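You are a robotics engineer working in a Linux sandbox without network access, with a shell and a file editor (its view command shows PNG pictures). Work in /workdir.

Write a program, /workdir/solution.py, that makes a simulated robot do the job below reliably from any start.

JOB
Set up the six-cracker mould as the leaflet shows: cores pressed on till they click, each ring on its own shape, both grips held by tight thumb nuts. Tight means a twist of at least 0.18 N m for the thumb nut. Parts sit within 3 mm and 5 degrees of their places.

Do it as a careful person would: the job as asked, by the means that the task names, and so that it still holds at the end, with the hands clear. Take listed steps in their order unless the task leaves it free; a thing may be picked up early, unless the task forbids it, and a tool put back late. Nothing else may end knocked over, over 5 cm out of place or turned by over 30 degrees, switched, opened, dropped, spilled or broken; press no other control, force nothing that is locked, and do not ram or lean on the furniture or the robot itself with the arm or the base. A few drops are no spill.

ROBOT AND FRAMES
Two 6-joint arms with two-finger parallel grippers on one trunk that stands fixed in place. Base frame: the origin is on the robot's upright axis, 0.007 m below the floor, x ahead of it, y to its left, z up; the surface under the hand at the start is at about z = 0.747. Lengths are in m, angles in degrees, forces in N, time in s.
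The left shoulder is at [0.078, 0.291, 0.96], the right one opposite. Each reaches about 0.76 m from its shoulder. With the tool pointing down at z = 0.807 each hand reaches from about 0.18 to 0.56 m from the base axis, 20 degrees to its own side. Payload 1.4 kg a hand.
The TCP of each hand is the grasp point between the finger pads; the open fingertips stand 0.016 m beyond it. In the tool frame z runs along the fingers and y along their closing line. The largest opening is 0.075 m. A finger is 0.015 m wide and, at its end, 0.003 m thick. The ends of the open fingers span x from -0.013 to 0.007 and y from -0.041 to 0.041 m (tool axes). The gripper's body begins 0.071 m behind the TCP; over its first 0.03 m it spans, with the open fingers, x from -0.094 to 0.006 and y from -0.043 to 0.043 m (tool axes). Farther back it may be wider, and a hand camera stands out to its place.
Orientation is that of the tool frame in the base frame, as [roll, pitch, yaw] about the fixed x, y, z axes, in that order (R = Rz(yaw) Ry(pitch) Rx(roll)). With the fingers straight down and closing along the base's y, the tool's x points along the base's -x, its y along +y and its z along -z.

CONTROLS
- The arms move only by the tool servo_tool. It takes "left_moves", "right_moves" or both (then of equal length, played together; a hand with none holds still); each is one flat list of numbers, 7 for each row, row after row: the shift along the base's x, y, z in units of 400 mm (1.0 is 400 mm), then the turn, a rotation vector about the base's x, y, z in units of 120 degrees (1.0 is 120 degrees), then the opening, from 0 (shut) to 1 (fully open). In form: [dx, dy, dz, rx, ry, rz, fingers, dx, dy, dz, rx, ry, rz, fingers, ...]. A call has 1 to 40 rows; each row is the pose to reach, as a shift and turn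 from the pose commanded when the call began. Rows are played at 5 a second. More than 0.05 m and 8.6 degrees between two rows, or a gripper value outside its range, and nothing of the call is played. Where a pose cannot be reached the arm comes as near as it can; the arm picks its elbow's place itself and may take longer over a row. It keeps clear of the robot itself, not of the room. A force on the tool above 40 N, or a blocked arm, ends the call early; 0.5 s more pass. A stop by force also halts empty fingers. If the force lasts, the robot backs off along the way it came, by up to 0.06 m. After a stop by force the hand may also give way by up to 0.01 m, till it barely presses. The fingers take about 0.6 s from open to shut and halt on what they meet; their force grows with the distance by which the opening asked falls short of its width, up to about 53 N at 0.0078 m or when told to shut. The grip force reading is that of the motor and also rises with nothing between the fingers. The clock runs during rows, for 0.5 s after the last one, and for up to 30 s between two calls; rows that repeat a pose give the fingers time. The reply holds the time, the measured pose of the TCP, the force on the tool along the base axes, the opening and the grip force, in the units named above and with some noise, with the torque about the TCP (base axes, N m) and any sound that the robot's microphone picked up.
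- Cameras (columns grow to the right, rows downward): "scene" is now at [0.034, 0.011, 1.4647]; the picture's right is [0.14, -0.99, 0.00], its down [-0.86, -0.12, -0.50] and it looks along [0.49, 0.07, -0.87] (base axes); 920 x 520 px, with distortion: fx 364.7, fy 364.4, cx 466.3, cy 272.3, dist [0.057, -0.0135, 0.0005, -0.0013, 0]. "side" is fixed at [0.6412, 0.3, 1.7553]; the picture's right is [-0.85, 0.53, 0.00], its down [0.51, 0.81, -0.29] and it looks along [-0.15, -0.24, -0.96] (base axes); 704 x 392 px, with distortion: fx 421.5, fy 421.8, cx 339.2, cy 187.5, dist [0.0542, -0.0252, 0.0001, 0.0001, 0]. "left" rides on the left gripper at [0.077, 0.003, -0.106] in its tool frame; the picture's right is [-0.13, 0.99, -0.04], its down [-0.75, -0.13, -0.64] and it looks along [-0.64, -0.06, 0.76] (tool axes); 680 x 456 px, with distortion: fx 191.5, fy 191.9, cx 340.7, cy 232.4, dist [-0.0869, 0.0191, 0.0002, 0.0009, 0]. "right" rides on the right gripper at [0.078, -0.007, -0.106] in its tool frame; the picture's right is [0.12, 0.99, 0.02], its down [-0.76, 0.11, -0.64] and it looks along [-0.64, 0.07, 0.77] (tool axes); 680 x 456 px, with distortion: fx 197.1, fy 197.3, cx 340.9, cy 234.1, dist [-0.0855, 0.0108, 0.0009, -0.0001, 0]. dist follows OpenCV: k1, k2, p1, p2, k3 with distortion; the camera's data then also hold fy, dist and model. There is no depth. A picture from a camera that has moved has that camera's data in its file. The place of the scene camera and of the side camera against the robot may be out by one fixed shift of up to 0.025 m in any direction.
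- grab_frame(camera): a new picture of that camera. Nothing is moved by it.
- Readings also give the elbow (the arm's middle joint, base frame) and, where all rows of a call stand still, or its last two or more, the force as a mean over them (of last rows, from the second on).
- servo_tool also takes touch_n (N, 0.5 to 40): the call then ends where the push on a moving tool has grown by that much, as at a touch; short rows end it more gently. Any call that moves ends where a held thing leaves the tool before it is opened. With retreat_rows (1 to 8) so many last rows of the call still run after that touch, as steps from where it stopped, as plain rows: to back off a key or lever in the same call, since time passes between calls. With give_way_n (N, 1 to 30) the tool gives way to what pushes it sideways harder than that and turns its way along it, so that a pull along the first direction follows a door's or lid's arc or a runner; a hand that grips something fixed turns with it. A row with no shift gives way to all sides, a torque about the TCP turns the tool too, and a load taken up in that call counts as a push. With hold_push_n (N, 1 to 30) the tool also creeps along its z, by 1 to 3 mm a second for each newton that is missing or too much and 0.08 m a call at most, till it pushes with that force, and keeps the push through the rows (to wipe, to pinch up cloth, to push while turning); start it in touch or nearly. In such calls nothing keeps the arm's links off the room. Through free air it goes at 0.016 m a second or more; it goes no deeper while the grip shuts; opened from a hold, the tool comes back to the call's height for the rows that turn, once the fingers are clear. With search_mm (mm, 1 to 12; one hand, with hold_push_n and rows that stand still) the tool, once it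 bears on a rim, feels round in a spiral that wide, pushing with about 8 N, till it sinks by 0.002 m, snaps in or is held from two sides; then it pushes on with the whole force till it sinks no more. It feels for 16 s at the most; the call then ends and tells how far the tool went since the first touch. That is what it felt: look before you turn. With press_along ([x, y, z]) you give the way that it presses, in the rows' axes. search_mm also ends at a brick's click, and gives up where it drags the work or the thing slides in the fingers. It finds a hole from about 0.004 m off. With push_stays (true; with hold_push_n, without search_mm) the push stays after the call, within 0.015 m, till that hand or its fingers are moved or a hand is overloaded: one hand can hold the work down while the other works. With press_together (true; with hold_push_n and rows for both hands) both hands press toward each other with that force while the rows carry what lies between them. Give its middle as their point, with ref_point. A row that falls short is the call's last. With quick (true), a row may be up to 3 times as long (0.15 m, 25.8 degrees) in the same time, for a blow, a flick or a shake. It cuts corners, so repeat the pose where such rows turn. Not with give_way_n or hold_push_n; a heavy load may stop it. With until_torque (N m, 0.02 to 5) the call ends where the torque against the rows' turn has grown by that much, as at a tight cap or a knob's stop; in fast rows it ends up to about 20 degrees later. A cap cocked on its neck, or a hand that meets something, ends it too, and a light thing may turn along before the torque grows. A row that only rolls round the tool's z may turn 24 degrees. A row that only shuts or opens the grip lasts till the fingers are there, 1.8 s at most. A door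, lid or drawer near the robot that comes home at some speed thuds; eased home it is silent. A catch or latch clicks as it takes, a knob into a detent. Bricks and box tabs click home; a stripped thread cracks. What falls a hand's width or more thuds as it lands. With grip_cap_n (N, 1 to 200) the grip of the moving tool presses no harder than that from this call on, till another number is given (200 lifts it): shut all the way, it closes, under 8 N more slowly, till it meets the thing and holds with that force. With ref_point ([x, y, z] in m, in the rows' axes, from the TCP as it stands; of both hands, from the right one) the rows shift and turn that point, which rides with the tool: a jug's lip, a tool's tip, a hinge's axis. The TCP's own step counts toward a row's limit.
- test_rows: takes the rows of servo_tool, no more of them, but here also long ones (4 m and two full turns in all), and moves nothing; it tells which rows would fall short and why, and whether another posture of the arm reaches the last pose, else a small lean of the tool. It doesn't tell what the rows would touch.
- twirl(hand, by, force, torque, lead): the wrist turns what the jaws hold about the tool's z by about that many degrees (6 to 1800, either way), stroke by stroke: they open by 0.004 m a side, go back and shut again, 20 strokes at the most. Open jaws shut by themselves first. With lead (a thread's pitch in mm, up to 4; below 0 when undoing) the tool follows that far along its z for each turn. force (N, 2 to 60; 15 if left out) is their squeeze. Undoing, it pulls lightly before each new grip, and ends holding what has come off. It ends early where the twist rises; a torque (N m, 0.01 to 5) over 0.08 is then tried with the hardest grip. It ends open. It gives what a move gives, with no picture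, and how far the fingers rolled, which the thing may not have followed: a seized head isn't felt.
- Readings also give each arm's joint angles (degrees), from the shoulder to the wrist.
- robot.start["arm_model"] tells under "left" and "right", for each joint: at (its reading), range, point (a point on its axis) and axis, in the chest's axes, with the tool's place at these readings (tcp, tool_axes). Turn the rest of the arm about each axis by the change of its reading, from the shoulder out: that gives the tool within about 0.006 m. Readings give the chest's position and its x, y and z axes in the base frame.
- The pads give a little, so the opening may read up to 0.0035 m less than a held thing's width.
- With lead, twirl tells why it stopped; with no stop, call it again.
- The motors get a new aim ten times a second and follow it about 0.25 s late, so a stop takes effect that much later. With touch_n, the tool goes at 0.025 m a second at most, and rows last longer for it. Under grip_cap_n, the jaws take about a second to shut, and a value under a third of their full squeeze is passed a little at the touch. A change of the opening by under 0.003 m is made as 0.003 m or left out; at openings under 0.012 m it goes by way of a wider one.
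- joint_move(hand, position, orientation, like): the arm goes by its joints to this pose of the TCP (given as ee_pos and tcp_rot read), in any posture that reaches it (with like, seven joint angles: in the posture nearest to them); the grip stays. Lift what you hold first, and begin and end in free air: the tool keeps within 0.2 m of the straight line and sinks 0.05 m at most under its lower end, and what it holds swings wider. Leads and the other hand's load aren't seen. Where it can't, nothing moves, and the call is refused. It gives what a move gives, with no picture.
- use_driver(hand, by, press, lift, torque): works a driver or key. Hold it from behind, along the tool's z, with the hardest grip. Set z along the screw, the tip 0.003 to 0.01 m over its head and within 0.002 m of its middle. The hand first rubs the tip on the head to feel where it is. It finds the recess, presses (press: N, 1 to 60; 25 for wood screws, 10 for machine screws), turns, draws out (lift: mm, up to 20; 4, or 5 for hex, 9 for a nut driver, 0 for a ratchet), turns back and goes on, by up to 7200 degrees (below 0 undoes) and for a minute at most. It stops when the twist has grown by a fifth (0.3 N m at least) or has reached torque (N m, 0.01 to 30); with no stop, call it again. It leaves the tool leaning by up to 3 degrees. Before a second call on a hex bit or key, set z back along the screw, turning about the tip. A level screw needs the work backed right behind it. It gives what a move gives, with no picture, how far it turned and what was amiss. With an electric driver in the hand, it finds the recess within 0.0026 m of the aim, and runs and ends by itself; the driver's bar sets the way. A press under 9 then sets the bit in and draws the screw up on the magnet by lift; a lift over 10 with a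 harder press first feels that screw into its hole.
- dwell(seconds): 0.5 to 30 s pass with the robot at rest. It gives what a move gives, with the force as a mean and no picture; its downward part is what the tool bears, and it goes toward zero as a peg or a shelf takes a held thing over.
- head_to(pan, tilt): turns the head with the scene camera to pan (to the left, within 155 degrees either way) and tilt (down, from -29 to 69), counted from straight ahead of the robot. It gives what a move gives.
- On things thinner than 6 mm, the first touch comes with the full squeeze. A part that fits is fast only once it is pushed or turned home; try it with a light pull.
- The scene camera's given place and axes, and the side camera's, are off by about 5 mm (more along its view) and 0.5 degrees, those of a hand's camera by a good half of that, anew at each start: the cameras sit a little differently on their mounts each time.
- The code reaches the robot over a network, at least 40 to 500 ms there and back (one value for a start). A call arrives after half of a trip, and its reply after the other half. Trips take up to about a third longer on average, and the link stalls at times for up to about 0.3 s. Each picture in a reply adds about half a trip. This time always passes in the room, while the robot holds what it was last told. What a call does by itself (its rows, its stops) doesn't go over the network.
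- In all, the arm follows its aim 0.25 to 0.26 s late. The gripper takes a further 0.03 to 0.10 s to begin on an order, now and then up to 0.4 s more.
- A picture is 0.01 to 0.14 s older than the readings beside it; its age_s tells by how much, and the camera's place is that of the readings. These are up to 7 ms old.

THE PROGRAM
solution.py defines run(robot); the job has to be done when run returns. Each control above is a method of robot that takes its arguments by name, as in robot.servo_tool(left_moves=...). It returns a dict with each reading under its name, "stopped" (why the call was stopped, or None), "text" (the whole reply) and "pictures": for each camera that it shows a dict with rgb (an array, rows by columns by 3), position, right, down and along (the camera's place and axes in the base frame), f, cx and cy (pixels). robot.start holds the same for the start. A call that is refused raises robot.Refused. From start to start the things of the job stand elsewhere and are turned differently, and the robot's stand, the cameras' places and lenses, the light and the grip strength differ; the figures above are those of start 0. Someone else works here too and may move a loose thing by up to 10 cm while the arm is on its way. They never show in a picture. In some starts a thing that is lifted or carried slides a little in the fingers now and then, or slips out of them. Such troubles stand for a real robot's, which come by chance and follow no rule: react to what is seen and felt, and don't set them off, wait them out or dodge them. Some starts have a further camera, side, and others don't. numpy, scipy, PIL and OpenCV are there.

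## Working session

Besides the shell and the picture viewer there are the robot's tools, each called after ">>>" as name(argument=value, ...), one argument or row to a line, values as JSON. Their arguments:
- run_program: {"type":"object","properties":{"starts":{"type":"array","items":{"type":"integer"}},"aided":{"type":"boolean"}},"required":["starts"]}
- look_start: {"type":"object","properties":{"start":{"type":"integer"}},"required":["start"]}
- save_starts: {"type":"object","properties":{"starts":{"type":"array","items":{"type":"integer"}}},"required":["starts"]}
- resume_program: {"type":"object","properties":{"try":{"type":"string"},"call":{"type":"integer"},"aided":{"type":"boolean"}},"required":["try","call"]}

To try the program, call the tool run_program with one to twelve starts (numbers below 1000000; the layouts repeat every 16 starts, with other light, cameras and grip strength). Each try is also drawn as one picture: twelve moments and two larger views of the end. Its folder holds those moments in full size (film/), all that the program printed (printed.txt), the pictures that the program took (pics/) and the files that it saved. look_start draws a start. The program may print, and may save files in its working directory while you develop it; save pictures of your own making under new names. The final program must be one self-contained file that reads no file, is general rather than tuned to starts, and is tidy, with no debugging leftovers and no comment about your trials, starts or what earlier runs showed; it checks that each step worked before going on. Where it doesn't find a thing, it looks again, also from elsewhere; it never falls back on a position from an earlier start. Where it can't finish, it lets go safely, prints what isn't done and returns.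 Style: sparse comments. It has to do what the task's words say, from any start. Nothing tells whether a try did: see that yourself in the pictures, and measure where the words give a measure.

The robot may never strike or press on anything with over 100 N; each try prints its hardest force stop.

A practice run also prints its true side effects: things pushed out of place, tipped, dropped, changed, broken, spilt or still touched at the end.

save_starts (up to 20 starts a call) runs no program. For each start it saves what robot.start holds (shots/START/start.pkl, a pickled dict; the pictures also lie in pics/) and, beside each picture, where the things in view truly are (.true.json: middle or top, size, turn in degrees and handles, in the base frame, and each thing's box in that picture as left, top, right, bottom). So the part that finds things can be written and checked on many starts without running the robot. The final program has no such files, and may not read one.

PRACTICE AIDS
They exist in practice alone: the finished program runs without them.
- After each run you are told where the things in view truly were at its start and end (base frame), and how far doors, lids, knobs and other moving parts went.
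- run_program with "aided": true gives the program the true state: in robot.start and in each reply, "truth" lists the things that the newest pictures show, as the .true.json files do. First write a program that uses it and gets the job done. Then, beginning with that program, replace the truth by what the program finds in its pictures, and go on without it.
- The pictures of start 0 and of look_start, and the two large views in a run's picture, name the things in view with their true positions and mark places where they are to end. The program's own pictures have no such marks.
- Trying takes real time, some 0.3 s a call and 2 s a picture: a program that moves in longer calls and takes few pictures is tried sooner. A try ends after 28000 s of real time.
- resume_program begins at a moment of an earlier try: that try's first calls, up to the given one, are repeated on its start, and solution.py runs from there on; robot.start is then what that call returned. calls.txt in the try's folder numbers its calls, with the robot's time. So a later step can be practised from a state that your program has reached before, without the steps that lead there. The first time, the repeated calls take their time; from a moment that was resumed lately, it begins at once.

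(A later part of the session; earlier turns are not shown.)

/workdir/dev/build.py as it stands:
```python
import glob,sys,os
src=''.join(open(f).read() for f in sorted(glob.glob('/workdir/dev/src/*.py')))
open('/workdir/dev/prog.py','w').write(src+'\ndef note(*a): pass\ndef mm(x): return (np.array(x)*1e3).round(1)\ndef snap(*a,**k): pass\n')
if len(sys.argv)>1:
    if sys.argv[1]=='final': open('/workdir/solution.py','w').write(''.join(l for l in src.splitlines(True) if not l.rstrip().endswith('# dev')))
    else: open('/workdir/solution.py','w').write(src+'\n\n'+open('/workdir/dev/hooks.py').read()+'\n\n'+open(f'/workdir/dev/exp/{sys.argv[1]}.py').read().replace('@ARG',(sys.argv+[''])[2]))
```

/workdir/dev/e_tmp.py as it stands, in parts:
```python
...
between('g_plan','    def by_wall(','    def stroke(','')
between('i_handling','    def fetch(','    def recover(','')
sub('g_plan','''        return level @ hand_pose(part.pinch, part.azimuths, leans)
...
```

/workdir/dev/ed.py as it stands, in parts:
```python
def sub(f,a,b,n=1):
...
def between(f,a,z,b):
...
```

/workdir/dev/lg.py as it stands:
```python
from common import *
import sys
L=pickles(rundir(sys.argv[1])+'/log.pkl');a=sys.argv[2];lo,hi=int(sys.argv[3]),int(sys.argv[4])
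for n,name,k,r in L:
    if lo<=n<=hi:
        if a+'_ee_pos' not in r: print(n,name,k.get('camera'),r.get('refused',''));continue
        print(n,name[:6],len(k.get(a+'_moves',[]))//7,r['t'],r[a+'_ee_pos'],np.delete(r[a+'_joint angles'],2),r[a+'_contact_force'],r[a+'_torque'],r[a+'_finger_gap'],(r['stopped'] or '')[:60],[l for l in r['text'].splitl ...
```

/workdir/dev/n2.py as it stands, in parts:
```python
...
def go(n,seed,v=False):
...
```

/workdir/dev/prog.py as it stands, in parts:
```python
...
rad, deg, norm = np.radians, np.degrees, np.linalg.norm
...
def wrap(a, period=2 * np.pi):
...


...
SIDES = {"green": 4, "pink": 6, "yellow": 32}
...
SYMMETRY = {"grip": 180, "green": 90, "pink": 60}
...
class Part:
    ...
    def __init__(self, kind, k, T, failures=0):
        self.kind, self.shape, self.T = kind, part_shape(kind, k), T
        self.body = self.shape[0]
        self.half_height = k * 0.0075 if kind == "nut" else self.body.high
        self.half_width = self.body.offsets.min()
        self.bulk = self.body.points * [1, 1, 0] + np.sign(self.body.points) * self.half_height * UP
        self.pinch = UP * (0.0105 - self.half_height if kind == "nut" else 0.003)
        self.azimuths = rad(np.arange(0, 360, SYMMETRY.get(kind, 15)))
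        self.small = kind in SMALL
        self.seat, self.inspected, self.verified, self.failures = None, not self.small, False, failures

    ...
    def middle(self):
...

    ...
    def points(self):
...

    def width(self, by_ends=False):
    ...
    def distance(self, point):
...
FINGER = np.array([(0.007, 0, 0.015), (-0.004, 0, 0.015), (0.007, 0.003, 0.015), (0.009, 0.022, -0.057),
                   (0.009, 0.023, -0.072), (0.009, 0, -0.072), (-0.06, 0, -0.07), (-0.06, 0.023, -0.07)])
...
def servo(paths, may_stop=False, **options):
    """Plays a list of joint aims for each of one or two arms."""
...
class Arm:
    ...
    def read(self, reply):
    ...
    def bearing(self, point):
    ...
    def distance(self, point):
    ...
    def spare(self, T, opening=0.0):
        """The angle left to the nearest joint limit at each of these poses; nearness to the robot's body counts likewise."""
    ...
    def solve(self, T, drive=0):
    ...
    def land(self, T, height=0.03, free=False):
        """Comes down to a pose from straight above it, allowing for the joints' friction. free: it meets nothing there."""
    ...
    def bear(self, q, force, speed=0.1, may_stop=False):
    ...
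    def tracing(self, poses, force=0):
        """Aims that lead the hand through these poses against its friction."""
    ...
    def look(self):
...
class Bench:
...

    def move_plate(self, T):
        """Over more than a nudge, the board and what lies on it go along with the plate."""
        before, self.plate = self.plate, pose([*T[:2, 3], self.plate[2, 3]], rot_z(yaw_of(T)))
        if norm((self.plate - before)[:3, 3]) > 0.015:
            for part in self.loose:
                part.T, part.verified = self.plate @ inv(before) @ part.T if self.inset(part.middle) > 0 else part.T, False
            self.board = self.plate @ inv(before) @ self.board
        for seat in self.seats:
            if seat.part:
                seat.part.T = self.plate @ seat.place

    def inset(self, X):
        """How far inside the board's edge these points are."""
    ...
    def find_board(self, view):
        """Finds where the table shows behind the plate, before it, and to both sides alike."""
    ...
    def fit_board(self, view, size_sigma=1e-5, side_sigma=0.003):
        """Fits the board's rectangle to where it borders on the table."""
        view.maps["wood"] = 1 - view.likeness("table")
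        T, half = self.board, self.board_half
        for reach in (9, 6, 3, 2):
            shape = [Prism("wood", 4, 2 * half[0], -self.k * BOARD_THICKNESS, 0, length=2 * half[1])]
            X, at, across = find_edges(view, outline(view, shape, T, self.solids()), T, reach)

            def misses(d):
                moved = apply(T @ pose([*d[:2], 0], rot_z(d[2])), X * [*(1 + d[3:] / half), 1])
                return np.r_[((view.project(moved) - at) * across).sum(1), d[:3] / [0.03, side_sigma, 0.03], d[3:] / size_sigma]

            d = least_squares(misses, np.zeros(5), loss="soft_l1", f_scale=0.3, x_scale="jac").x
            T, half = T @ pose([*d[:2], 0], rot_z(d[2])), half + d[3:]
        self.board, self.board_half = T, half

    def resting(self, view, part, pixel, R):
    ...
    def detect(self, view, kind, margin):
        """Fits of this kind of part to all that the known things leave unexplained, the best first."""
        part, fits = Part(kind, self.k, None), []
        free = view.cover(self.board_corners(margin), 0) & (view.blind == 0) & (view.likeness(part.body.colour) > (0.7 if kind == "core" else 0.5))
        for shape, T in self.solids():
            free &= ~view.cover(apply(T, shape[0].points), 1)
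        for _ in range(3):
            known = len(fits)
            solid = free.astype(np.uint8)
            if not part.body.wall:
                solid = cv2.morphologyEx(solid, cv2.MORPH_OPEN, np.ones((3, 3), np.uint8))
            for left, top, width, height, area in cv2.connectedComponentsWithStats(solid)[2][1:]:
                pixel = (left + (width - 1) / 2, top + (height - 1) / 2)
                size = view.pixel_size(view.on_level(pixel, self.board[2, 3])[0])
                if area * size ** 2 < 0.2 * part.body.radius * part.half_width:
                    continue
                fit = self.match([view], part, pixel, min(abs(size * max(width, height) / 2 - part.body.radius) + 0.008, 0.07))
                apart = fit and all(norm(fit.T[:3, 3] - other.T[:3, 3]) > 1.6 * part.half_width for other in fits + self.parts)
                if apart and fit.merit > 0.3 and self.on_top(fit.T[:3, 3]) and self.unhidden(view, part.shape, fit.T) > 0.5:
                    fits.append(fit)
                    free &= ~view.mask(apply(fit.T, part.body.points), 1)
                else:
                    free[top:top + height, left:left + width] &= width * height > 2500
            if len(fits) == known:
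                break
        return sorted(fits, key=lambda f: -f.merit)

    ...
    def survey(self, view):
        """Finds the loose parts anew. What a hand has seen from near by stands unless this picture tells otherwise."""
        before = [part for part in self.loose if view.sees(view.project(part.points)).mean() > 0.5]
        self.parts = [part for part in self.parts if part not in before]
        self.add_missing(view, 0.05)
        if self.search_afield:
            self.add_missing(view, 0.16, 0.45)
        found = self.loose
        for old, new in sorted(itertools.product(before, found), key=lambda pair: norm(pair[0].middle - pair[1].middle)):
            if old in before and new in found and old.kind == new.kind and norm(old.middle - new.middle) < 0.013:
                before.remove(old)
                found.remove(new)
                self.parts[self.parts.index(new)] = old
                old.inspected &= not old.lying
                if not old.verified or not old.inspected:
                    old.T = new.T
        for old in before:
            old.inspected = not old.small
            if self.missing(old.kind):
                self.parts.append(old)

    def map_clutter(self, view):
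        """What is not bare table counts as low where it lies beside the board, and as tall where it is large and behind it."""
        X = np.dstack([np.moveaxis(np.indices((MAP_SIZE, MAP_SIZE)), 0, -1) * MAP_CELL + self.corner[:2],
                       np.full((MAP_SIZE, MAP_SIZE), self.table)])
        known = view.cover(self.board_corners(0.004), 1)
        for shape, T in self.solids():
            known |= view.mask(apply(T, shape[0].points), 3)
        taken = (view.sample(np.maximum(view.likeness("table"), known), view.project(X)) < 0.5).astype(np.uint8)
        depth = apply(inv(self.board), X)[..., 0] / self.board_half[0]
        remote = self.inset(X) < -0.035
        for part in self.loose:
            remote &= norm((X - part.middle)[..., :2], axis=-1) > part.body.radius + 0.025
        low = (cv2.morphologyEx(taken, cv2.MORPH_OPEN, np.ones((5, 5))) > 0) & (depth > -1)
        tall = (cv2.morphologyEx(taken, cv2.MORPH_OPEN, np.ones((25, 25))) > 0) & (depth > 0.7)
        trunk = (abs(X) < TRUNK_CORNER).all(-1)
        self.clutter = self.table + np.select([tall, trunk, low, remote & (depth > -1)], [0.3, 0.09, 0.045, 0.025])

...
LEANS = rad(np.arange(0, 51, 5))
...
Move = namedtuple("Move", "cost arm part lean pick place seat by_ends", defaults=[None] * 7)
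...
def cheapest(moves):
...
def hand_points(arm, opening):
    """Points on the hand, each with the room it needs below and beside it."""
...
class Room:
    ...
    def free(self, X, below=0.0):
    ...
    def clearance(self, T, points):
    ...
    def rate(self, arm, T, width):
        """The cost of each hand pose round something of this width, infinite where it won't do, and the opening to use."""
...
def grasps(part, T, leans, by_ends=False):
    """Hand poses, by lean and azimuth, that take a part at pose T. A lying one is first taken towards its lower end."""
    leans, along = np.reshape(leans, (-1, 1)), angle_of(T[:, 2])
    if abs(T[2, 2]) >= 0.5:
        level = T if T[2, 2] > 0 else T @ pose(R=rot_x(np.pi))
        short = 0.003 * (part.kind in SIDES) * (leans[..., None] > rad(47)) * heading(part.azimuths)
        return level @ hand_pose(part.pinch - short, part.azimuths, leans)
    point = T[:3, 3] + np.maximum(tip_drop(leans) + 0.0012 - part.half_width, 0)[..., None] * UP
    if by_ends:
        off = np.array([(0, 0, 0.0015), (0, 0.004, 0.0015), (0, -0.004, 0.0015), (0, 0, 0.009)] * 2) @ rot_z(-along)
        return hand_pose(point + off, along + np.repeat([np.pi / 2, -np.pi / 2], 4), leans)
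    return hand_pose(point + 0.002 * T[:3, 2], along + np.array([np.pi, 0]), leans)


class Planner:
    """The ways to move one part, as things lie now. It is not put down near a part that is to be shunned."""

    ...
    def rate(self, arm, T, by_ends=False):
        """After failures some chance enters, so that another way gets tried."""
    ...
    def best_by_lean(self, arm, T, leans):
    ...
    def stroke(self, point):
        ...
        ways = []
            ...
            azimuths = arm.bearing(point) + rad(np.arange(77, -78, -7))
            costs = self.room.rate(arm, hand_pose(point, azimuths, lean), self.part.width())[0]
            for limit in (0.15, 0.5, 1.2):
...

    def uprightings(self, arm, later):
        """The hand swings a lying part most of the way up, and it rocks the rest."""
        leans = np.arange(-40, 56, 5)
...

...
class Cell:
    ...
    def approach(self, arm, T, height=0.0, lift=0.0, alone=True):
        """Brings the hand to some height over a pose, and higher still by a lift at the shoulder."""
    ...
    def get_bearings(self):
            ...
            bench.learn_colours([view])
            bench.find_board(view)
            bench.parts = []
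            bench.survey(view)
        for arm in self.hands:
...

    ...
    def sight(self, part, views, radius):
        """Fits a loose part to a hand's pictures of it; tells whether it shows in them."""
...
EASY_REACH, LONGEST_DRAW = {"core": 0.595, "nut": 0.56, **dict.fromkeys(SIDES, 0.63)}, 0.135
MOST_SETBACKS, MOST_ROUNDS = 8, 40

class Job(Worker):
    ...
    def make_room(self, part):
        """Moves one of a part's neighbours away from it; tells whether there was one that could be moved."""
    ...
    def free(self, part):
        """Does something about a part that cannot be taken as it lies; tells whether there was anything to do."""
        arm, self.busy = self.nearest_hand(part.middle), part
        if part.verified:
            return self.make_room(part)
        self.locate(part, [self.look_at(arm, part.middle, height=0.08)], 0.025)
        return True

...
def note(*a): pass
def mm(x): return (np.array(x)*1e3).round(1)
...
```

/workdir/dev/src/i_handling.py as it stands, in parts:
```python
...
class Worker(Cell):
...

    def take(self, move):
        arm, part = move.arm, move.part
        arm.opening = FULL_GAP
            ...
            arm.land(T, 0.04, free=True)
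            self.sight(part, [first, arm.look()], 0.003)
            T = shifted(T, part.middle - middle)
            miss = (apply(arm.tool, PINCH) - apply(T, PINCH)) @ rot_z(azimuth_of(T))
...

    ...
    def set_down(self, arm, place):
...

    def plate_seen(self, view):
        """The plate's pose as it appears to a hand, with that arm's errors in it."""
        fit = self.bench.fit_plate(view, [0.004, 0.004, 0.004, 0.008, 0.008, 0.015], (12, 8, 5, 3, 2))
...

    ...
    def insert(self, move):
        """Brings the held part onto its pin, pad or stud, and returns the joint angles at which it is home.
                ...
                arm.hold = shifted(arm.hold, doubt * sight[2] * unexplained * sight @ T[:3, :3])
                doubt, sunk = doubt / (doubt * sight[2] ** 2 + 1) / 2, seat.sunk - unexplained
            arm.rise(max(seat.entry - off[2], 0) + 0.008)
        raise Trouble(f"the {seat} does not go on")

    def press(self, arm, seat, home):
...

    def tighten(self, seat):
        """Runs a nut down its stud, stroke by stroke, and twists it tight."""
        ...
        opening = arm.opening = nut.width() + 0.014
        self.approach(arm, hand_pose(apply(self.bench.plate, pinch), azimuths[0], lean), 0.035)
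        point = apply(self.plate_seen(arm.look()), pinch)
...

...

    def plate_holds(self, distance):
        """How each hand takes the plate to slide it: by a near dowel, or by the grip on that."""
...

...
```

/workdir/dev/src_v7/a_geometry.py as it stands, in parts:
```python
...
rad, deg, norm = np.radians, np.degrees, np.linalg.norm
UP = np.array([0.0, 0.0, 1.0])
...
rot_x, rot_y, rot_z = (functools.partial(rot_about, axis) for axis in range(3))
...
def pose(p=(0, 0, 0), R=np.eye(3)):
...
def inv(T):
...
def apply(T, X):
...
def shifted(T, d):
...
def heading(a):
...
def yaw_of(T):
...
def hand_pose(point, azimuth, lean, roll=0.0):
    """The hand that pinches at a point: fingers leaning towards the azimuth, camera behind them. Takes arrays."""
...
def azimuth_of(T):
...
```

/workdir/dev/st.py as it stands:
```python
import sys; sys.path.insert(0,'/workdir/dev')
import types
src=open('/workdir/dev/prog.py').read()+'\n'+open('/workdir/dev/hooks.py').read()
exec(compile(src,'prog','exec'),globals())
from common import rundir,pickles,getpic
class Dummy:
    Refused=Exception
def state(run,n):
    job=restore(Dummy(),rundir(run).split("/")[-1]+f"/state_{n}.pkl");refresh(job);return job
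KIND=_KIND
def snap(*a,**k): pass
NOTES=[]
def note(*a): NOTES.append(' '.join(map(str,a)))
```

```bash
cd /workdir; python3 dev/lg.py 38_87 right 346 359 | cut -c1-215;  python3 dev/lg.py 38_87 right 416 426 | cut -c1-215; grep -n "^plate\|confirm\|plate seen" runs/038_start87/notes.txt | tail -14 | cut -c1-120
```

```text
346 servo_ 3 646.5 [0.5783, -0.0968, 0.811] [ 18.2  66.3  41.2  58.8  65.5 -69.1] [0.2, -0.4, 0.8] [-0.07, 0.02, -0.02] 0.0248  []
347 servo_ 21 651.4 [0.5698, -0.0995, 0.8123] [22.4 53.1 67.8 31.5 98.5 21.4] [2.6, 1.5, 1.3] [0.01, 0.09, -0.07] 0.0248 stopped in row 15 (right hand): the torque grew by the amoun []
348 joint_ 0 652.2 [0.5702, -0.1002, 0.8123] [22.3 53.1 67.7 31.5 98.5 21.5] [-0.2, -0.4, 0.9] [0.03, 0.01, 0.02] 0.0248  []
349 servo_ 2 653.3 [0.5703, -0.1006, 0.8123] [22.3 53.1 67.7 31.5 98.5 21.5] [-0.2, 0.0, 0.5] [0.06, 0.02, -0.03] 0.0248  []
350 servo_ 3 654.7 [0.5704, -0.1007, 0.8123] [22.3 53.1 67.7 31.5 98.5 21.5] [-0.2, -0.5, 1.0] [0.0, -0.02, 0.02] 0.0408  []
351 servo_ 9 657.2 [0.5722, -0.0947, 0.8138] [ 20.   53.5  66.9  31.3  78.5 -21.5] [1.5, 0.8, 0.4] [-0.04, 0.0, -0.04] 0.0408  []
352 servo_ 3 658.6 [0.5752, -0.0966, 0.8136] [ 19.9  53.6  66.8  30.8  79.  -21.6] [-4.6, -1.6, -0.7] [-0.08, 0.0, -0.03] 0.0241  []
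353 servo_ 2 659.6 [0.5749, -0.0952, 0.8148] [ 20.2  53.3  67.3  30.3  80.4 -18.7] [1.5, 0.0, -2.3] [0.02, -0.07, 0.08] 0.0241  []
354 servo_ 2 660.8 [0.5751, -0.0957, 0.8152] [ 20.4  52.9  68.1  29.3  81.8 -15.6] [9.7, 2.7, -0.4] [0.0, 0.11, 0.11] 0.0241  []
355 servo_ 2 661.8 [0.575, -0.096, 0.815] [ 20.6  52.6  68.7  28.5  83.1 -12.9] [5.4, 0.4, -0.2] [0.01, 0.11, 0.05] 0.0241  []
356 servo_ 2 662.9 [0.5751, -0.0962, 0.8153] [20.7 52.4 69.  28.1 84.6 -9.8] [4.8, 1.1, -0.1] [0.03, 0.1, 0.04] 0.0241  []
357 servo_ 2 664.3 [0.5821, -0.091, 0.8203] [21.  52.2 69.1 25.9 85.3 -6.7] [2.5, 0.9, -0.8] [0.01, -0.02, 0.01] 0.0 stopped in row 2 (right hand): the held thing left the tool; []
358 dwell 0 665.4 [0.5841, -0.0909, 0.8203] [20.9 52.3 69.1 25.4 85.3 -6.8] [0.7, 0.5, 0.0] [0.03, -0.03, -0.02] 0.0  []
359 dwell 0 666.5 [0.5841, -0.0909, 0.8203] [20.9 52.3 69.1 25.4 85.3 -6.8] [0.2, 0.4, -1.1] [0.02, -0.07, -0.01] 0.0  []
416 servo_ 3 814.8 [0.5765, -0.0962, 0.81] [ 18.3  65.8  42.3  58.2  65.5 -69.2] [-5.4, -1.3, -0.1] [-0.05, -0.03, 0.01] 0.0252  []
417 servo_ 21 818.0 [0.5806, -0.0906, 0.8166] [21.1 52.5 69.2 26.  84.8 -9. ] [0.9, -1.8, 0.3] [0.01, -0.02, 0.04] 0.0034 stopped in row 10 (right hand): the held thing left the tool []
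418 joint_ 0 818.9 [0.5834, -0.0896, 0.818] [21.  52.5 69.2 25.2 84.7 -9.1] [0.4, -0.8, -1.2] [0.04, -0.08, 0.0] 0.0  []
419 servo_ 2 819.9 [0.5836, -0.0898, 0.8179] [21.  52.5 69.2 25.2 84.7 -9.1] [-0.9, -1.4, -0.1] [0.0, -0.03, -0.01] 0.0  []
420 servo_ 3 821.4 [0.5837, -0.0899, 0.818] [21.  52.5 69.2 25.2 84.7 -9.1] [-0.5, 0.3, 0.1] [0.03, -0.02, -0.02] 0.0401  []
421 servo_ 4 822.8 [0.5713, -0.094, 0.8149] [ 20.2  53.   67.8  30.6  78.6 -21.4] [-0.3, -0.2, 1.4] [0.01, 0.02, -0.03] 0.0401  []
422 servo_ 3 824.3 [0.575, -0.0956, 0.8155] [ 20.   53.   67.7  30.   79.1 -21.2] [-4.5, -1.0, 0.3] [-0.02, 0.16, -0.09] 0.0221  []
423 servo_ 2 825.3 [0.5752, -0.094, 0.8164] [ 20.3  52.9  67.7  29.7  80.4 -18.2] [-0.2, -0.3, 0.6] [0.06, 0.08, 0.03] 0.0218  []
424 servo_ 2 826.4 [0.5804, -0.0894, 0.8197] [ 20.6  52.7  68.2  27.4  81.  -15.5] [5.5, 2.5, -2.0] [0.01, 0.01, 0.07] 0.0  []
425 servo_ 2 827.3 [0.5809, -0.0894, 0.8189] [ 20.5  52.7  68.3  27.1  80.9 -15.5] [0.6, -0.7, -0.5] [-0.02, -0.01, 0.03] 0.0 stopped in row 1 (right hand): the held thing left the tool; []
426 dwell 0 828.4 [0.5809, -0.0895, 0.8189] [ 20.5  52.7  68.3  27.1  80.9 -15.5] [0.0, -1.4, -0.4] [0.01, -0.02, 0.04] 0.0  []
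129:plate [-0.1 -0.   0.  -0.  -0.  -0.7] 0.88
159:plate [-0.9 -0.   0.  -0.  -0.  -6.3] 0.89
180:plate [-0.6  0.1  0.  -0.  -0.  -3.5] 0.89
186:plate [-0.1 -0.   0.  -0.  -0.  -0.3] 0.9
195:  confirm 493 right nut [-0.2  0.2 -5.3] tilt 1.7 merit 0.72
196:plate [-0.2 -0.   0.   0.  -0.  -1.6] 0.9
208:plate [-0.  -0.   0.   0.  -0.   0.2] 0.89
228:plate [ 0.   0.1  0.   0.  -0.  -0. ] 0.9
253:  plate seen [ 0.3 -0.8 -0.8 -2.9 -0.3 -3.5]
258:  confirm 597 left nut [ 0.3 -0.1  1.7] tilt 1.1 merit 0.69
259:plate [ 0.  -0.1  0.  -0.  -0.  -0.1] 0.9
298:  confirm 709 left nut [-0.1  0.2 -4.7] tilt 0.6 merit 0.68
299:plate [ 0.  -0.1  0.   0.  -0.  -0.5] 0.9
305:plate [ 0.9  1.4  0.   0.  -0.   2.4] 0.89
```

View /workdir/dev/t.png

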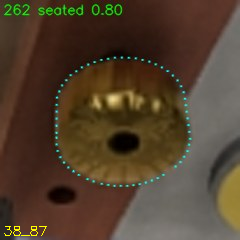

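```bash
cd /workdir; cat > dev/q3.py <<'E'
import glob,re,sys,numpy as np
for d in sorted(sum((glob.glob(f'runs/0{r}_start*') for r in sys.argv[1:]),[])):
    cur=None;O=[]
    for l in open(d+'/notes.txt'):
        w=l.split()
        if l.startswith('tighten'): cur=dict(h=w[3][0]+w[4][:-2],g=[],s=[],stop=0,tw=[],gap=[]);O.append(cur)
        v=lambda:[float(x) for x in l.split('[')[1].split(']')[0].split()]
        if l.startswith('  grip'): cur['g'].append(v());cur['gap'].append(float(w[-3]))
        if l.startswith('  stroke'): cur['s'].append(v());cur['stop']+='stopped' in l
        if l.startswith('  twists'): cur['tw'].append(max(v()))
    print(d[5:].replace('start',''),*[f"| {c['h']} n{len(c['s'])} g{np.abs(np.median(c['g'],0)[:2]).max():.1f} z{np.median(c['g'],0)[2]:.1f} s{np.linalg.norm(np.array(c['s'])[:,:2],axis=1).max():.0f} {c['tw']}" for c in O if c['s']])
E
python3 dev/q3.py 37 38; cat dev/ed.py
```

```text
037_80
037_81 | l15 n13 g1.1 z0.9 s5 [0.38] | r25 n16 g0.3 z-0.9 s13 [0.39]
037_82 | l15 n14 g1.8 z1.4 s5 [0.37] | l15 n14 g0.4 z1.0 s6 [0.34]
037_85
037_86 | r35 n19 g0.7 z-1.4 s3 [0.34] | l15 n17 g1.1 z-1.7 s6 [0.4]
037_87 | l15 n17 g1.5 z-0.6 s4 [0.38]
037_88 | r15 n16 g0.3 z-0.1 s6 [0.3] | l35 n22 g0.2 z-1.0 s2 [0.35]
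037_89 | l20 n16 g0.5 z-0.6 s2 [0.47]
037_91 | l15 n12 g1.6 z-1.4 s5 [0.45] | r40 n15 g0.7 z1.0 s17 [0.37]
037_92 | r15 n16 g1.0 z0.6 s4 [0.29] | l35 n22 g0.8 z-1.1 s2 [0.32]
037_93
037_95 | r15 n13 g1.4 z-0.8 s4 [0.38] | l30 n14 g0.9 z0.6 s19 [0.4]
038_80 | l25 n13 g0.3 z1.1 s19 [0.44]
038_85 | l15 n15 g0.2 z-1.6 s5 [0.41] | r40 n19 g1.1 z-0.3 s4 [0.36]
038_86 | l15 n18 g0.9 z-2.0 s4 [0.01, 0.31] | r30 n21 g0.7 z0.3 s3 [0.4]
038_87 | r25 n12 g2.2 z-0.2 s9 [0.01, 0.01] | r25 n8 g1.4 z-0.3 s10 [0.0] | r20 n1 g0.7 z-2.5 s22 [] | r30 n2 g1.2 z-0.6 s14 [0.0, 0.36] | l15 n17 g1.6 z1.7 s21 [0.01, 0.37]
038_89 | r15 n16 g1.6 z-0.6 s6 [0.35]
def sub(f,a,b,n=1):
    f='/workdir/dev/src/'+f+'.py'; s=open(f).read(); assert a in s,(f,a); assert n!=1 or s.count(a)==1,('many',f,a); open(f,'w').write(s.replace(a,b))
def between(f,a,z,b):
    f='/workdir/dev/src/'+f+'.py'; s=open(f).read(); i=s.index(a); j=s.index(z,i) if z else len(s); open(f,'w').write(s[:i]+b+s[j:])
```

```bash
cd /workdir; cat > dev/q4.py <<'E'
import glob,re,sys,numpy as np
for d in sorted(sum((glob.glob(f'runs/0{r}_start*') for r in sys.argv[1:]),[])):
    for l in open(d+'/notes.txt'):
        w=l.split();v=lambda:np.array([float(x) for x in l.split('[')[1].split(']')[0].split()])
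        if l.startswith('tighten'): az=v()[0];t=0;h=w[3:5]
        if l.startswith('  stroke'):
            a=np.radians(az-(float(w[2])-t));t=float(w[2])
            if np.linalg.norm(v()[:2])>7: print(d[5:],h,t,'az',round(np.degrees(a)),'ahead %.0f side %.0f'%(v()@[np.cos(a),np.sin(a),0],v()@[-np.sin(a),np.cos(a),0]))
E
python3 dev/q4.py 34 37 38
```

```text
034_start77 ['right', '25.0'] 2110.0 az -11 ahead 20 side -1
037_start81 ['right', '25.0'] 1954.0 az 18 ahead 13 side -0
037_start91 ['right', '40.0'] 1840.0 az 19 ahead 17 side -1
037_start95 ['left', '30.0'] 1945.0 az -72 ahead 19 side -0
038_start80 ['left', '25.0'] 1976.0 az -68 ahead 19 side 1
038_start87 ['right', '25.0'] 936.0 az -8 ahead -1 side -9
038_start87 ['right', '25.0'] 1306.0 az -1 ahead -2 side -8
038_start87 ['right', '25.0'] 1535.0 az 1 ahead -4 side -9
038_start87 ['right', '25.0'] 373.0 az -4 ahead -1 side -10
038_start87 ['right', '25.0'] 990.0 az 32 ahead 9 side -4
038_start87 ['right', '20.0'] 121.0 az -38 ahead 22 side 2
038_start87 ['right', '30.0'] 61.0 az 29 ahead 13 side -4
038_start87 ['right', '30.0'] 99.0 az 52 ahead 11 side -2
038_start87 ['left', '15.0'] 2518.0 az -2 ahead 21 side -0
```

```bash
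cd /workdir; cp -r dev/src dev/src_v8
cd dev; cat > /tmp/e1.py <<'E'
import sys; sys.path.insert(0,'/workdir/dev')
from ed import *
# shiny nut
sub('f_bench','''            if not part.body.wall:
                solid = cv2.morphologyEx(solid, cv2.MORPH_OPEN''','''            if kind == "nut":  # its top may gleam white
                solid = cv2.morphologyEx(solid, cv2.MORPH_CLOSE, np.ones((7, 7), np.uint8))
            if not part.body.wall:
                solid = cv2.morphologyEx(solid, cv2.MORPH_OPEN''')
between('f_bench','    def move_plate(self, T):','        for seat in self.seats:\n            if seat.part:','''    def move_board(self, T):
        for part in self.loose:
            if norm((T - self.board)[:3, 3]) > 0.006 and self.inset(part.middle) > 0:
                part.T, part.verified = T @ inv(self.board) @ part.T, False
        self.board = T

    def move_plate(self, T):
        """Over more than a nudge, the board goes along with the plate."""
        before, self.plate = self.plate, pose([*T[:2, 3], self.plate[2, 3]], rot_z(yaw_of(T)))
        if norm((self.plate - before)[:3, 3]) > 0.015:
            self.move_board(self.plate @ inv(before) @ self.board)
''')
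sub('f_bench','''        self.board, self.board_half = T, half
''','''        self.move_board(T)
        self.board_half = half
''')
sub('h_cell','''            bench.find_board(view)
            bench.parts = []
''','''            bench.find_board(view)
            bench.parts = []
''')
sub('f_bench','''        for old in before:
            old.inspected = not old.small
''','''        for old in sorted(before, key=lambda p: -min([1] + [norm(p.middle - new.middle) for new in found if new.kind == p.kind])):
            old.inspected = not old.small
''')
# overhang
sub('c_parts','''        self.azimuths = rad(np.arange(0, 360, SYMMETRY.get(kind, 15)))
''','''        self.overhang = 0.002 * (kind == "nut")
        self.azimuths = rad(np.arange(0, 360, SYMMETRY.get(kind, 15)))
''')
sub('g_plan','''        short = 0.003 * (part.kind in SIDES) * (leans[..., None] > rad(47)) * heading(part.azimuths)
        return level @ hand_pose(part.pinch - short, part.azimuths, leans)
''','''        short = part.overhang + 0.003 * (part.kind in SIDES) * (leans[..., None] > rad(47))
        return level @ hand_pose(part.pinch - short * heading(part.azimuths), part.azimuths, leans)
''')
sub('g_plan','''class Planner:
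''','''def round_nut(point, azimuth, lean):
    """Hand poses for turning a nut. It sits well ahead in the pads, for a hard twist rolls it backwards."""
    return hand_pose(point - 0.003 * heading(azimuth), azimuth, lean)


class Planner:
''')
sub('g_plan','self.room.rate(arm, hand_pose(point, azimuths, lean), self.part.width())','self.room.rate(arm, round_nut(point, azimuths, lean), self.part.width())')
s=open('/workdir/dev/src/i_handling.py').read();i=s.index('    def tighten');j=s.index('    def plate_holds')
open('/workdir/dev/src/i_handling.py','w').write(s[:i]+s[i:j].replace('hand_pose(','round_nut(')+s[j:])
sub('i_handling','''            servo({arm: arm.tracing(round_nut(point, azimuth - rad([0, 3]), lean))})
            twists''','''            if servo({arm: arm.tracing(round_nut(point, azimuth - rad([0, 3]), lean))}, may_stop=True)["stopped"]:
                break
            twists''')
sub('i_handling','''            self.sight(part, [first, arm.look()], 0.003)
''','''            if part.kind == "nut" and not part.lying:
                self.feel_level(arm, part, T)
                self.sight(part, [arm.look()], 0.006)
            else:
                self.sight(part, [first, arm.look()], 0.003)
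''')
sub('i_handling','''    def take(self, move):
''','''    def feel_level(self, arm, part, T):
        """Rests the finger tips on the board beside a low part, which tells how low it lies."""
        arm.bear(arm.solve(shifted(T, -0.004 * UP)), 2)
        rise = apply(arm.tool, FINGER[:2])[:, 2].min() - (part.middle[2] - part.half_height)
        note('  felt', mm(rise), self.robot.last[arm.name + '_contact_force'])  # dev
        if abs(rise) < 0.007:
            part.T = shifted(part.T, rise * UP)

    def take(self, move):
''')
sub('i_handling','''seat.sunk - unexplained
''','''seat.sunk - unexplained
            elif step[1]:
                break
''')
# rake
sub('g_plan','''    def uprightings(self, arm, later):
''','''    def rakings(self, grip):
        """Ways to sweep the part nearer with the side of a grip that is held by one end. Their place is the hand's path."""
        part, source = self.part, Planner(self.bench, self.hands, grip)
        for arm in self.hands:
            (cost,), (pick,) = source.best_by_lean(arm, grip.T, LEANS[-1])
            bar = np.pad(apply(inv(pick), np.linspace(grip.points, np.roll(grip.points, 1, 0), 9).reshape(-1, 3)), ((0, 0), (0, 2)))
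            for slant, height, length in itertools.product(rad([-35, -25, -15, -5, 5, 15, 25, 35]), (0.005, 0.012), (0.06, 0.09, 0.12)):
                azimuth = arm.bearing(part.middle) + slant
                across, way = heading(azimuth + np.sign(slant) * rad([90, 112]))
                run = np.arange(-0.012, length, 0.004)[:, None] * way
                start = part.middle + (((part.points - part.middle) @ across).min() - grip.half_width) * across - 0.085 * heading(azimuth)
                path = hand_pose(start + run + (height - part.half_height + grip.half_height) * UP + grip.pinch, azimuth, LEANS[-1])
                gain = arm.distance(part.middle) - arm.distance(part.middle + run[-1])
                if self.room.clearance(path, bar).min() > 0.003 and self.room.free(part.middle + run, 0.005).min() > part.half_width:
                    yield Move(cost + source.rate(arm, path).max() + 100 * (height - gain), arm, grip, LEANS[-1], pick, path)

    def uprightings(self, arm, later):
''')
sub('i_handling','''    def plate_seen(self, view):
''','''    def rake(self, part, grip):
        """Sweeps a part that is out of reach nearer with a grip, and lays that back; tells whether there was a way to."""
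        grip.overhang = 0.048
        try:
            move = cheapest(Planner(self.bench, self.hands, part).rakings(grip))
            note('RAKE', self.robot.n, part, mm(part.middle), 'cost %.1f' % move.cost, move.cost < np.inf and (move.arm.name, mm(move.place[[0, -1], :3, 3]).tolist(), int(deg(azimuth_of(move.place[0])))))  # dev
            if move.cost == np.inf:
                return False
            self.take(move)
        finally:
            grip.overhang = 0.0
        arm = move.arm
        self.approach(arm, move.place[0], 0.04)
        arm.land(move.place[0], 0.04)
        servo({arm: arm.tracing(np.concatenate([move.place, move.place[-2:-5:-1]]))})
        arm.rise(0.04)
        part.verified = False
        self.set_down(arm, move.pick)
        return True

    def plate_seen(self, view):
''')
sub('j_job','''        if part.verified:
            return self.make_room(part)
''','''        if arm.distance(part.middle) > FULL_REACH:
            return any(self.rake(part, grip) for grip in self.bench.loose if grip.kind == "grip" and grip is not part) or self.make_room(part)
        if part.verified:
            return self.make_room(part)
''')
sub('j_job','''MOST_SETBACKS, MOST_ROUNDS = 8, 40''','''FULL_REACH, MOST_SETBACKS, MOST_ROUNDS = 0.66, 8, 40''')
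E
python3 /tmp/e1.py; cd ..; sed -n 80,110p dev/src/a_geometry.py; cat dev/n2.py; cat dev/sim.sh
```

```text
def tilt_of(T):
    return np.arccos(np.clip(T[2, 2], -1, 1))


PINCH = np.array([0.001, 0, 0.008])


def hand_pose(point, azimuth, lean, roll=0.0):
    """The hand that pinches at a point: fingers leaning towards the azimuth, camera behind them. Takes arrays."""
    angles = np.stack(np.broadcast_arrays(azimuth, np.pi - lean, roll), -1)
    R = Rotation.from_euler("ZYZ", angles.reshape(-1, 3)).as_matrix().reshape(angles.shape + (3,))
    return pose(point - R @ PINCH, R)


def azimuth_of(T):
    return angle_of(T[:, 1]) - np.pi / 2


# ---------------------------------------------------------------- arm kinematics

JOINT_MIN = rad([-120, -45, 24, -87, -87, -117])
JOINT_MAX = rad([120, 115, 160, 87, 87, 117])
UPPER_ARM, FOREARM, WRIST = 0.264, np.array([-0.06, 0, 0.245]), 0.074
TOOL = np.array([0.044, 0, 0.1663])


TRUNK_CORNER = np.array([0.135, 0.402, 0.834])


def arm_root(side):
# logic simulator: n2.py bench:seed ...  (v = verbose)
from st import *
import st,pickle,time,io
def foot(X): return cv2.convexHull((X[:,:2]*1000).astype(np.float32))[:,0]/1000
def overlap(A,B):
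    best=None
    for P in (A,B):
        e=np.roll(P,-1,0)-P;n=np.c_[e[:,1],-e[:,0]];n/=norm(n,axis=1,keepdims=True)+1e-12;n=np.vstack([n,-n])
        d=(A@n.T).max(0)-(B@n.T).min(0);i=d.argmin()
        if d[i]<=0: return None
        if best is None or d[i]<best[0]: best=(d[i],n[i])
    return best
class Sim(Job):
    skip=0
    def __init__(s,n,seed):
        D=pickle.load(open(f'/workdir/dev/ds/bench_{n}.pkl','rb'));s.rng=r=np.random.default_rng(seed*100+n)
        Job.__init__(s,type('R',(),dict(start=D['start'],n=0,Refused=KeyError))());B=s.bench=Bench(D['plate'],D['k'])
        B.board,B.board_half,B.corner,B.clutter=D['board'],np.minimum(D['half'],[1,.325]),D['corner'],D['clutter'].astype(float).round(4);B.parts=[Part(k,B.k,T) for k,T in D['parts']]
        for p in B.parts:
            if B.inset(p.middle)>.002 and (p.lying or tilt_of(p.T)<.1): p.settle(B.board[2,3])
        s.hands=[a for a in s.arms if a.distance(B.plate[:3,3])<.8];B.home,B.strip=B.board,.04;s.log=[];s.when=r.integers(0,14) if seed else -1
        for a in s.arms: a.mount=pose([0.077,0,-0.106])
        for a,e in zip(s.arms,D.get('errors',[])): a.errors=e.copy()
        if seed:
            for a in s.arms if 'errors' not in D else []:
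                a.errors[3:6]=rad(r.normal(0,2.6,3));a.errors[24:27]=(forward(a.side,a.q)-a.true_pose(a.q))[:3,3]
            for p in B.parts:
                if p.kind=='core':
                    R=rot_z(r.uniform(0,6.3))@rot_y(np.pi/2) if r.random()<.72 else rot_x(np.pi*(r.random()<.1))
                    s.shift(p,0.008,R)
    def shift(s,p,d,R):
        B,old=s.bench,p.T
        for _ in range(40):
            p.T=pose(old[:3,3]+d*heading(s.rng.uniform(0,6.3)),R);ins=B.inset(p.middle);p.T[2,3]=B.level(p.middle)+(p.half_width if p.lying else p.half_height)
            if ins<-.025 or (ins<0 and B.inset(p.points).max()>0) or ins<.03 and p.kind=='grip': continue
            if not any(overlap(foot(X),foot(p.points)) for X in [o.points for o in B.loose if o is not p]+[apply(B.plate,plate_shape(B.k)[0].points)]): return
        p.T=old
    def survey(s):
        s.robot.n+=1
        if s.robot.n==s.when:
            kind=[t for t in s.bench.seats if not t.part][0].kind;c=[p for p in s.bench.loose if p.kind==kind];p=c[s.rng.integers(len(c))]
            s.shift(p,s.rng.uniform(.03,.07),rot_z(s.rng.normal(0,.5))@p.T[:3,:3]);p.verified=False
    def sweep(s): pass
    def recover(s):
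        for a in s.arms: a.held=None
    def look_at(s,*a,**k): return None
    def locate(s,p,*a): p.verified=True
    def inspect(s,p): p.inspected=p.verified=True
    def take(s,m):
        T,o=s.regrasp(m);m.arm.held,m.arm.hold=m.part,inv(T)@m.part.T;m.part.verified=True
        room=Room(s.bench,m.part).clearance(T,hand_points(m.arm,o))
        s.log.append(f"{m.part.kind[0].upper() if m.seat else m.part.kind[0]}{'r'*(m.part.kind=='grip')}{'e'*bool(m.by_ends)}{m.cost:.0f}"+(f'@{deg(m.lean):.0f}' if m.seat and m.lean>rad(41 if m.part.kind!='nut' else 31) else '')+'!'*bool(room<.0025))
    def set_down(s,arm,place):
        p=arm.held;p.T=shifted(place@arm.hold,s.rng.normal(0,.002,3));p.settle(s.bench.board[2,3]);arm.held=None
    def put_in(s,m):
        m.seat.part,m.part.seat,m.seat.done,m.arm.held=m.part,m.seat,m.seat.kind!='nut',None;m.part.T=s.bench.plate@m.seat.place
    def tighten(s,seat):
        a,l,az=Planner(s.bench,s.hands,seat.part).stroke(apply(s.bench.plate,seat.place[:3,3]+seat.part.pinch-.003*UP));seat.done=True;s.log.append(f't{deg(l):.0f}/{len(az)*7-7}')
    def slide_board(s,d):
        B=s.bench;s.log.append(f'slide{d*1e3:.0f}')
        for a,T,*_ in s.plate_holds(d): a.solve(shifted(T,d*B.plate[:3,0]))
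        s.log+=['BRINK-'+p.kind for p in B.loose if B.on_brink(p)]
        B.move_plate(shifted(B.plate,.93*d*B.plate[:3,0]));B.move_plate(shifted(B.plate,.05*d*B.plate[:3,0]))
        for p in B.loose:
            if B.inset(p.middle)<0: p.settle(B.table)
    def picture(s):
        B=s.bench;h=B.relief();im=cv2.applyColorMap(np.clip((h-B.table)/.05*255,0,255).astype(np.uint8),cv2.COLORMAP_TURBO)[::-1,::-1]
        return np.ascontiguousarray(im[170:530,90:610])
st.save=lambda *a:None
def go(n,seed,v=False):
    t=time.time();s=Sim(n,seed);NOTES.clear();s.first=s.picture()
    try:
        with contextlib.redirect_stdout(io.StringIO()):
            s.assemble()
        r='ok'
    except Trouble as e: r='FAIL '+str(e)
    print(f'{n}:{seed}',r,f'{time.time()-t:.0f}s',sum(x.startswith('TROUBLE') for x in NOTES) or '',' '.join(x for x in s.log if not (len(x)<4 and x[0].isupper() and x[-1] in '012')),flush=True)
    if v: print('\n'.join(x[:170] for x in NOTES[-v:]))
    return s
if __name__=='__main__':
    st.MOST_SETBACKS=3;v=[int(a[1:]) for a in sys.argv[1:] if a[0]=='v'];S=[go(*map(int,a.split(':')),v and v[0]) for a in sys.argv[1:] if ':' in a]
    if v: cv2.imwrite('/workdir/dev/t.png',np.vstack([np.hstack([s.first,s.picture()]) for s in S[:4]]))
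# sim.sh "benches" "seeds"
export OMP_NUM_THREADS=1; cd /workdir; A=(); B=(); i=0
for s in $2; do for b in $1; do if ((i++%2)); then A+=($b:$s); else B+=($b:$s); fi; done; done
python3 dev/n2.py ${A[@]} > /tmp/a.txt 2>&1 & python3 dev/n2.py ${B[@]} > /tmp/b.txt 2>&1; wait; cat /tmp/a.txt /tmp/b.txt | sort -n > /tmp/sim.txt
```

```bash
cd /workdir; python3 - <<'E'
s=open('dev/n2.py').read()
s=s.replace("    def put_in(s,m):","""    def rake(s,p,g):
        g.overhang=.048;t=time.time();M=list(Planner(s.bench,s.hands,p).rakings(g));m=cheapest(M);g.overhang=0
        s.log.append(f'RAKE{m.cost:.1f}/{sum(x.cost<99 for x in M)}of{len(M)}')
        if m.cost==np.inf: return False
        d=m.arm.distance(p.middle);p.T=shifted(p.T,.85*(m.place[-1]-m.place[3])[:3,3]);p.verified=False;s.log.append(f'{d:.3f}>{m.arm.distance(p.middle):.3f}@{deg(wrap(azimuth_of(m.place[0])-m.arm.bearing(p.middle))):.0f},{time.time()-t:.0f}s');return True
    def put_in(s,m):""")
open('dev/n2.py','w').write(s)
E
python3 dev/build.py >/dev/null; python3 dev/n2.py 178:0 v6
```

```text
178:0 FAIL no part for the near right green ring can be had 7s 4 c5 c2 slide-135 c2 c2 y5 RAKEinf/0of10 RAKEinf/0of10 RAKEinf/0of10 RAKEinf/0of10 RAKEinf/0of10 RAKEinf/0of10 RAKEinf/0of10 RAKEinf/0of10
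MOVE 16 green [ 790.5 -126.8  743.9] tilt 0 cost inf False
TROUBLE 16 no part for the near right green ring can be had ['advance']
MOVE 17 green [ 790.5 -126.8  743.9] tilt 0 cost inf False
TROUBLE 17 no part for the near right green ring can be had ['advance']
MOVE 18 green [ 790.5 -126.8  743.9] tilt 0 cost inf False
TROUBLE 18 no part for the near right green ring can be had ['advance']
```

```bash
cd /workdir; cat > dev/q5.py <<'E'
from n2 import *
st.MOST_SETBACKS=0
s=go(178,0);B=s.bench;p=[q for q in B.loose if q.kind=='green'][0]
for g in [q for q in B.loose if q.kind=='grip']:
    g.overhang=.048;P=Planner(B,s.hands,g)
    print(mm(g.middle),deg(yaw_of(g.T)),[(a.name,P.best_by_lean(a,g.T,LEANS[-3:])[0],round(a.distance(p.middle),3)) for a in s.hands])
for m in Planner(B,s.hands,p).rakings(g):
    print(m.arm.name,round(deg(wrap(azimuth_of(m.place[0])-m.arm.bearing(p.middle)))),len(m.place),mm(m.place[0,2,3]),'spare',deg(m.arm.spare(m.place)[[0,-1]]).round(),'room',mm(P.room.clearance(m.place,hand_points(m.arm,.044))[[0,len(m.place)//2,-1]]))
E
python3 dev/q5.py | tail -n +2
```

```text
[379.5 162.8 753. ] 94.47453726116504 [('left', array([0.1659, 0.1659, 0.1659]), np.float64(0.845)), ('right', array([0.0706, 0.0706,    inf]), np.float64(0.769))]
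[413.9 -43.8 753. ] 88.83735927150958 [('left', array([1.1534, 1.1534, 1.1534]), np.float64(0.845)), ('right', array([0.1217, 0.1217, 0.1217]), np.float64(0.769))]
left 15 18 757.8 spare [-57. -57.] room [ 33.2  -2.7 -11.8]
left 15 26 757.8 spare [-57. -57.] room [ 33.2 -13.2 -11.8]
left 15 33 757.8 spare [-57. -57.] room [ 33.2 -11.8 -17.2]
left 15 18 764.8 spare [-57. -57.] room [36.3 -0.7 -8.7]
left 15 26 764.8 spare [-57. -57.] room [ 36.3 -13.2  -8.2]
left 15 33 764.8 spare [-57. -57.] room [ 36.3 -10.2 -17.2]
left 25 18 757.8 spare [-57. -57.] room [31.3 38.7  7.8]
left 25 18 764.8 spare [-57. -57.] room [32.5 42.2 11.3]
left 25 26 764.8 spare [-57. -57.] room [ 32.5  26.2 -13.7]
left 25 33 764.8 spare [-57. -57.] room [32.5 14.3  5.3]
```

View /workdir/dev/t.png

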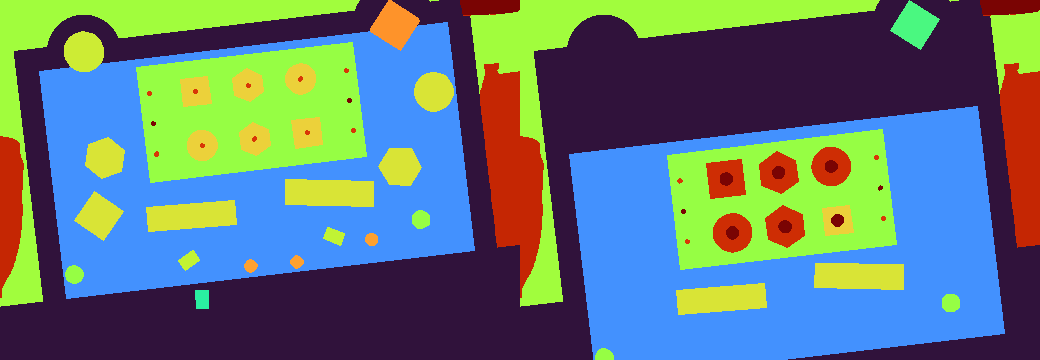

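```bash
cd /workdir/dev; cat > /tmp/e2.py <<'E'
import sys; sys.path.insert(0,'/workdir/dev')
from ed import *
sub('f_bench','> part.body.radius + 0.025','> part.body.radius + np.where(depth > 1, 0.065, 0.025)')
between('g_plan','            for slant, height, length in itertools.product(rad([-35','    def uprightings','''            for slant, beyond, length in itertools.product(rad(np.arange(-36, 37, 8)), (0.01, 0.018, 0.03), (0.06, 0.09, 0.12)):
                azimuth = arm.bearing(part.middle) + slant
                along, across, way = heading(azimuth + np.sign(slant) * rad([0, 90, 110]))
                touched = part.points[(part.points @ across).argmin()]
                start = touched + (max((part.middle - touched) @ along, 0) + beyond - grip.overhang - grip.body.offsets[0]) * along
                start[2] = part.middle[2] + grip.pinch[2] + 0.007
                run = np.arange(-0.01, length, 0.004)[:, None] * way
                path, gain = hand_pose(start + run, azimuth, LEANS[-1]), arm.distance(part.middle) - arm.distance(part.middle + run[-1])
                if self.room.clearance(path, bar).min() > 0.003 and self.room.free(part.middle + run, 0.005).min() > part.body.radius:
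                    yield Move(cost + source.rate(arm, path).max() - 100 * (gain + beyond), arm, grip, LEANS[-1], pick, path)

''')
sub('i_handling','grip.overhang = 0.048','grip.overhang = grip.body.offsets[0] - 0.01')
E
python3 /tmp/e2.py; cd ..; sed -i 's/g.overhang=.048/g.overhang=g.body.offsets[0]-.01/' dev/n2.py dev/q5.py; python3 dev/build.py >/dev/null; python3 dev/n2.py 178:0 178:1 178:2 146:0 2>&1 | tail -5; ls dev/ds | grep bench | tr '\n' ' '
```

```text
178:0 FAIL no part for the near right green ring can be had 8s 4 c5 c2 slide-135 c2 c2 y5 RAKEinf/0of0 RAKEinf/0of0 RAKEinf/0of0 RAKEinf/0of0 RAKEinf/0of0 RAKEinf/0of0 RAKEinf/0of0 RAKEinf/0of0
178:1 FAIL no part for the near right green ring can be had 9s 4 ce5 ce5 c2 c2 c3 slide-135 ce5 c2 c2 y5 RAKEinf/0of0 RAKEinf/0of0 RAKEinf/0of0 RAKEinf/0of0 RAKEinf/0of0 RAKEinf/0of0 RAKEinf/0of0 RAKEinf/0of0
178:2 FAIL no part for the near right green ring can be had 11s 4 c6 c2 ce5 ce5 slide-135 ce5 c2 c4 c2 c2 y5 RAKEinf/0of0 RAKEinf/0of0 RAKEinf/0of0 RAKEinf/0of0 RAKEinf/0of0 RAKEinf/0of0 RAKEinf/0of0 RAKEinf/0of0
146:0 FAIL no part for the near left yellow ring can be had 9s 4 ce6 c2 slide-135 c2 c2 RAKEinf/0of0 RAKEinf/0of0 RAKEinf/0of0 RAKEinf/0of0 RAKEinf/0of0 RAKEinf/0of0 RAKEinf/0of0 RAKEinf/0of0 RAKEinf/0of0 RAKEinf/0of0 RAKEinf/0of0 RAKEinf/0of0 RAKEinf/0of0 RAKEinf/0of0 RAKEinf/0of0 RAKEinf/0of0
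bench_0.pkl bench_1.pkl bench_10.pkl bench_100.pkl bench_101.pkl bench_102.pkl bench_104.pkl bench_105.pkl bench_106.pkl bench_108.pkl bench_11.pkl bench_111.pkl bench_112.pkl bench_113.pkl bench_116.pkl bench_118.pkl bench_119.pkl bench_12.pkl bench_120.pkl bench_121.pkl bench_129.pkl bench_13.pkl bench_133.pkl bench_134.pkl bench_135.pkl bench_137.pkl bench_14.pkl bench_140.pkl bench_143.pkl bench_146.pkl bench_147.pkl bench_15.pkl bench_16.pkl bench_164.pkl bench_165.pkl bench_167.pkl bench_168.pkl bench_17.pkl bench_171.pkl bench_172.pkl bench_173.pkl bench_174.pkl bench_177.pkl bench_178.pkl bench_179.pkl bench_19.pkl bench_2.pkl bench_20.pkl bench_21.pkl bench_22.pkl bench_23.pkl bench_24.pkl bench_25.pkl bench_26.pkl bench_27.pkl bench_28.pkl bench_29.pkl bench_3.pkl bench_30.pkl bench_31.pkl bench_4.pkl bench_5.pkl bench_6.pkl bench_7.pkl bench_8.pkl bench_9.pkl 
```

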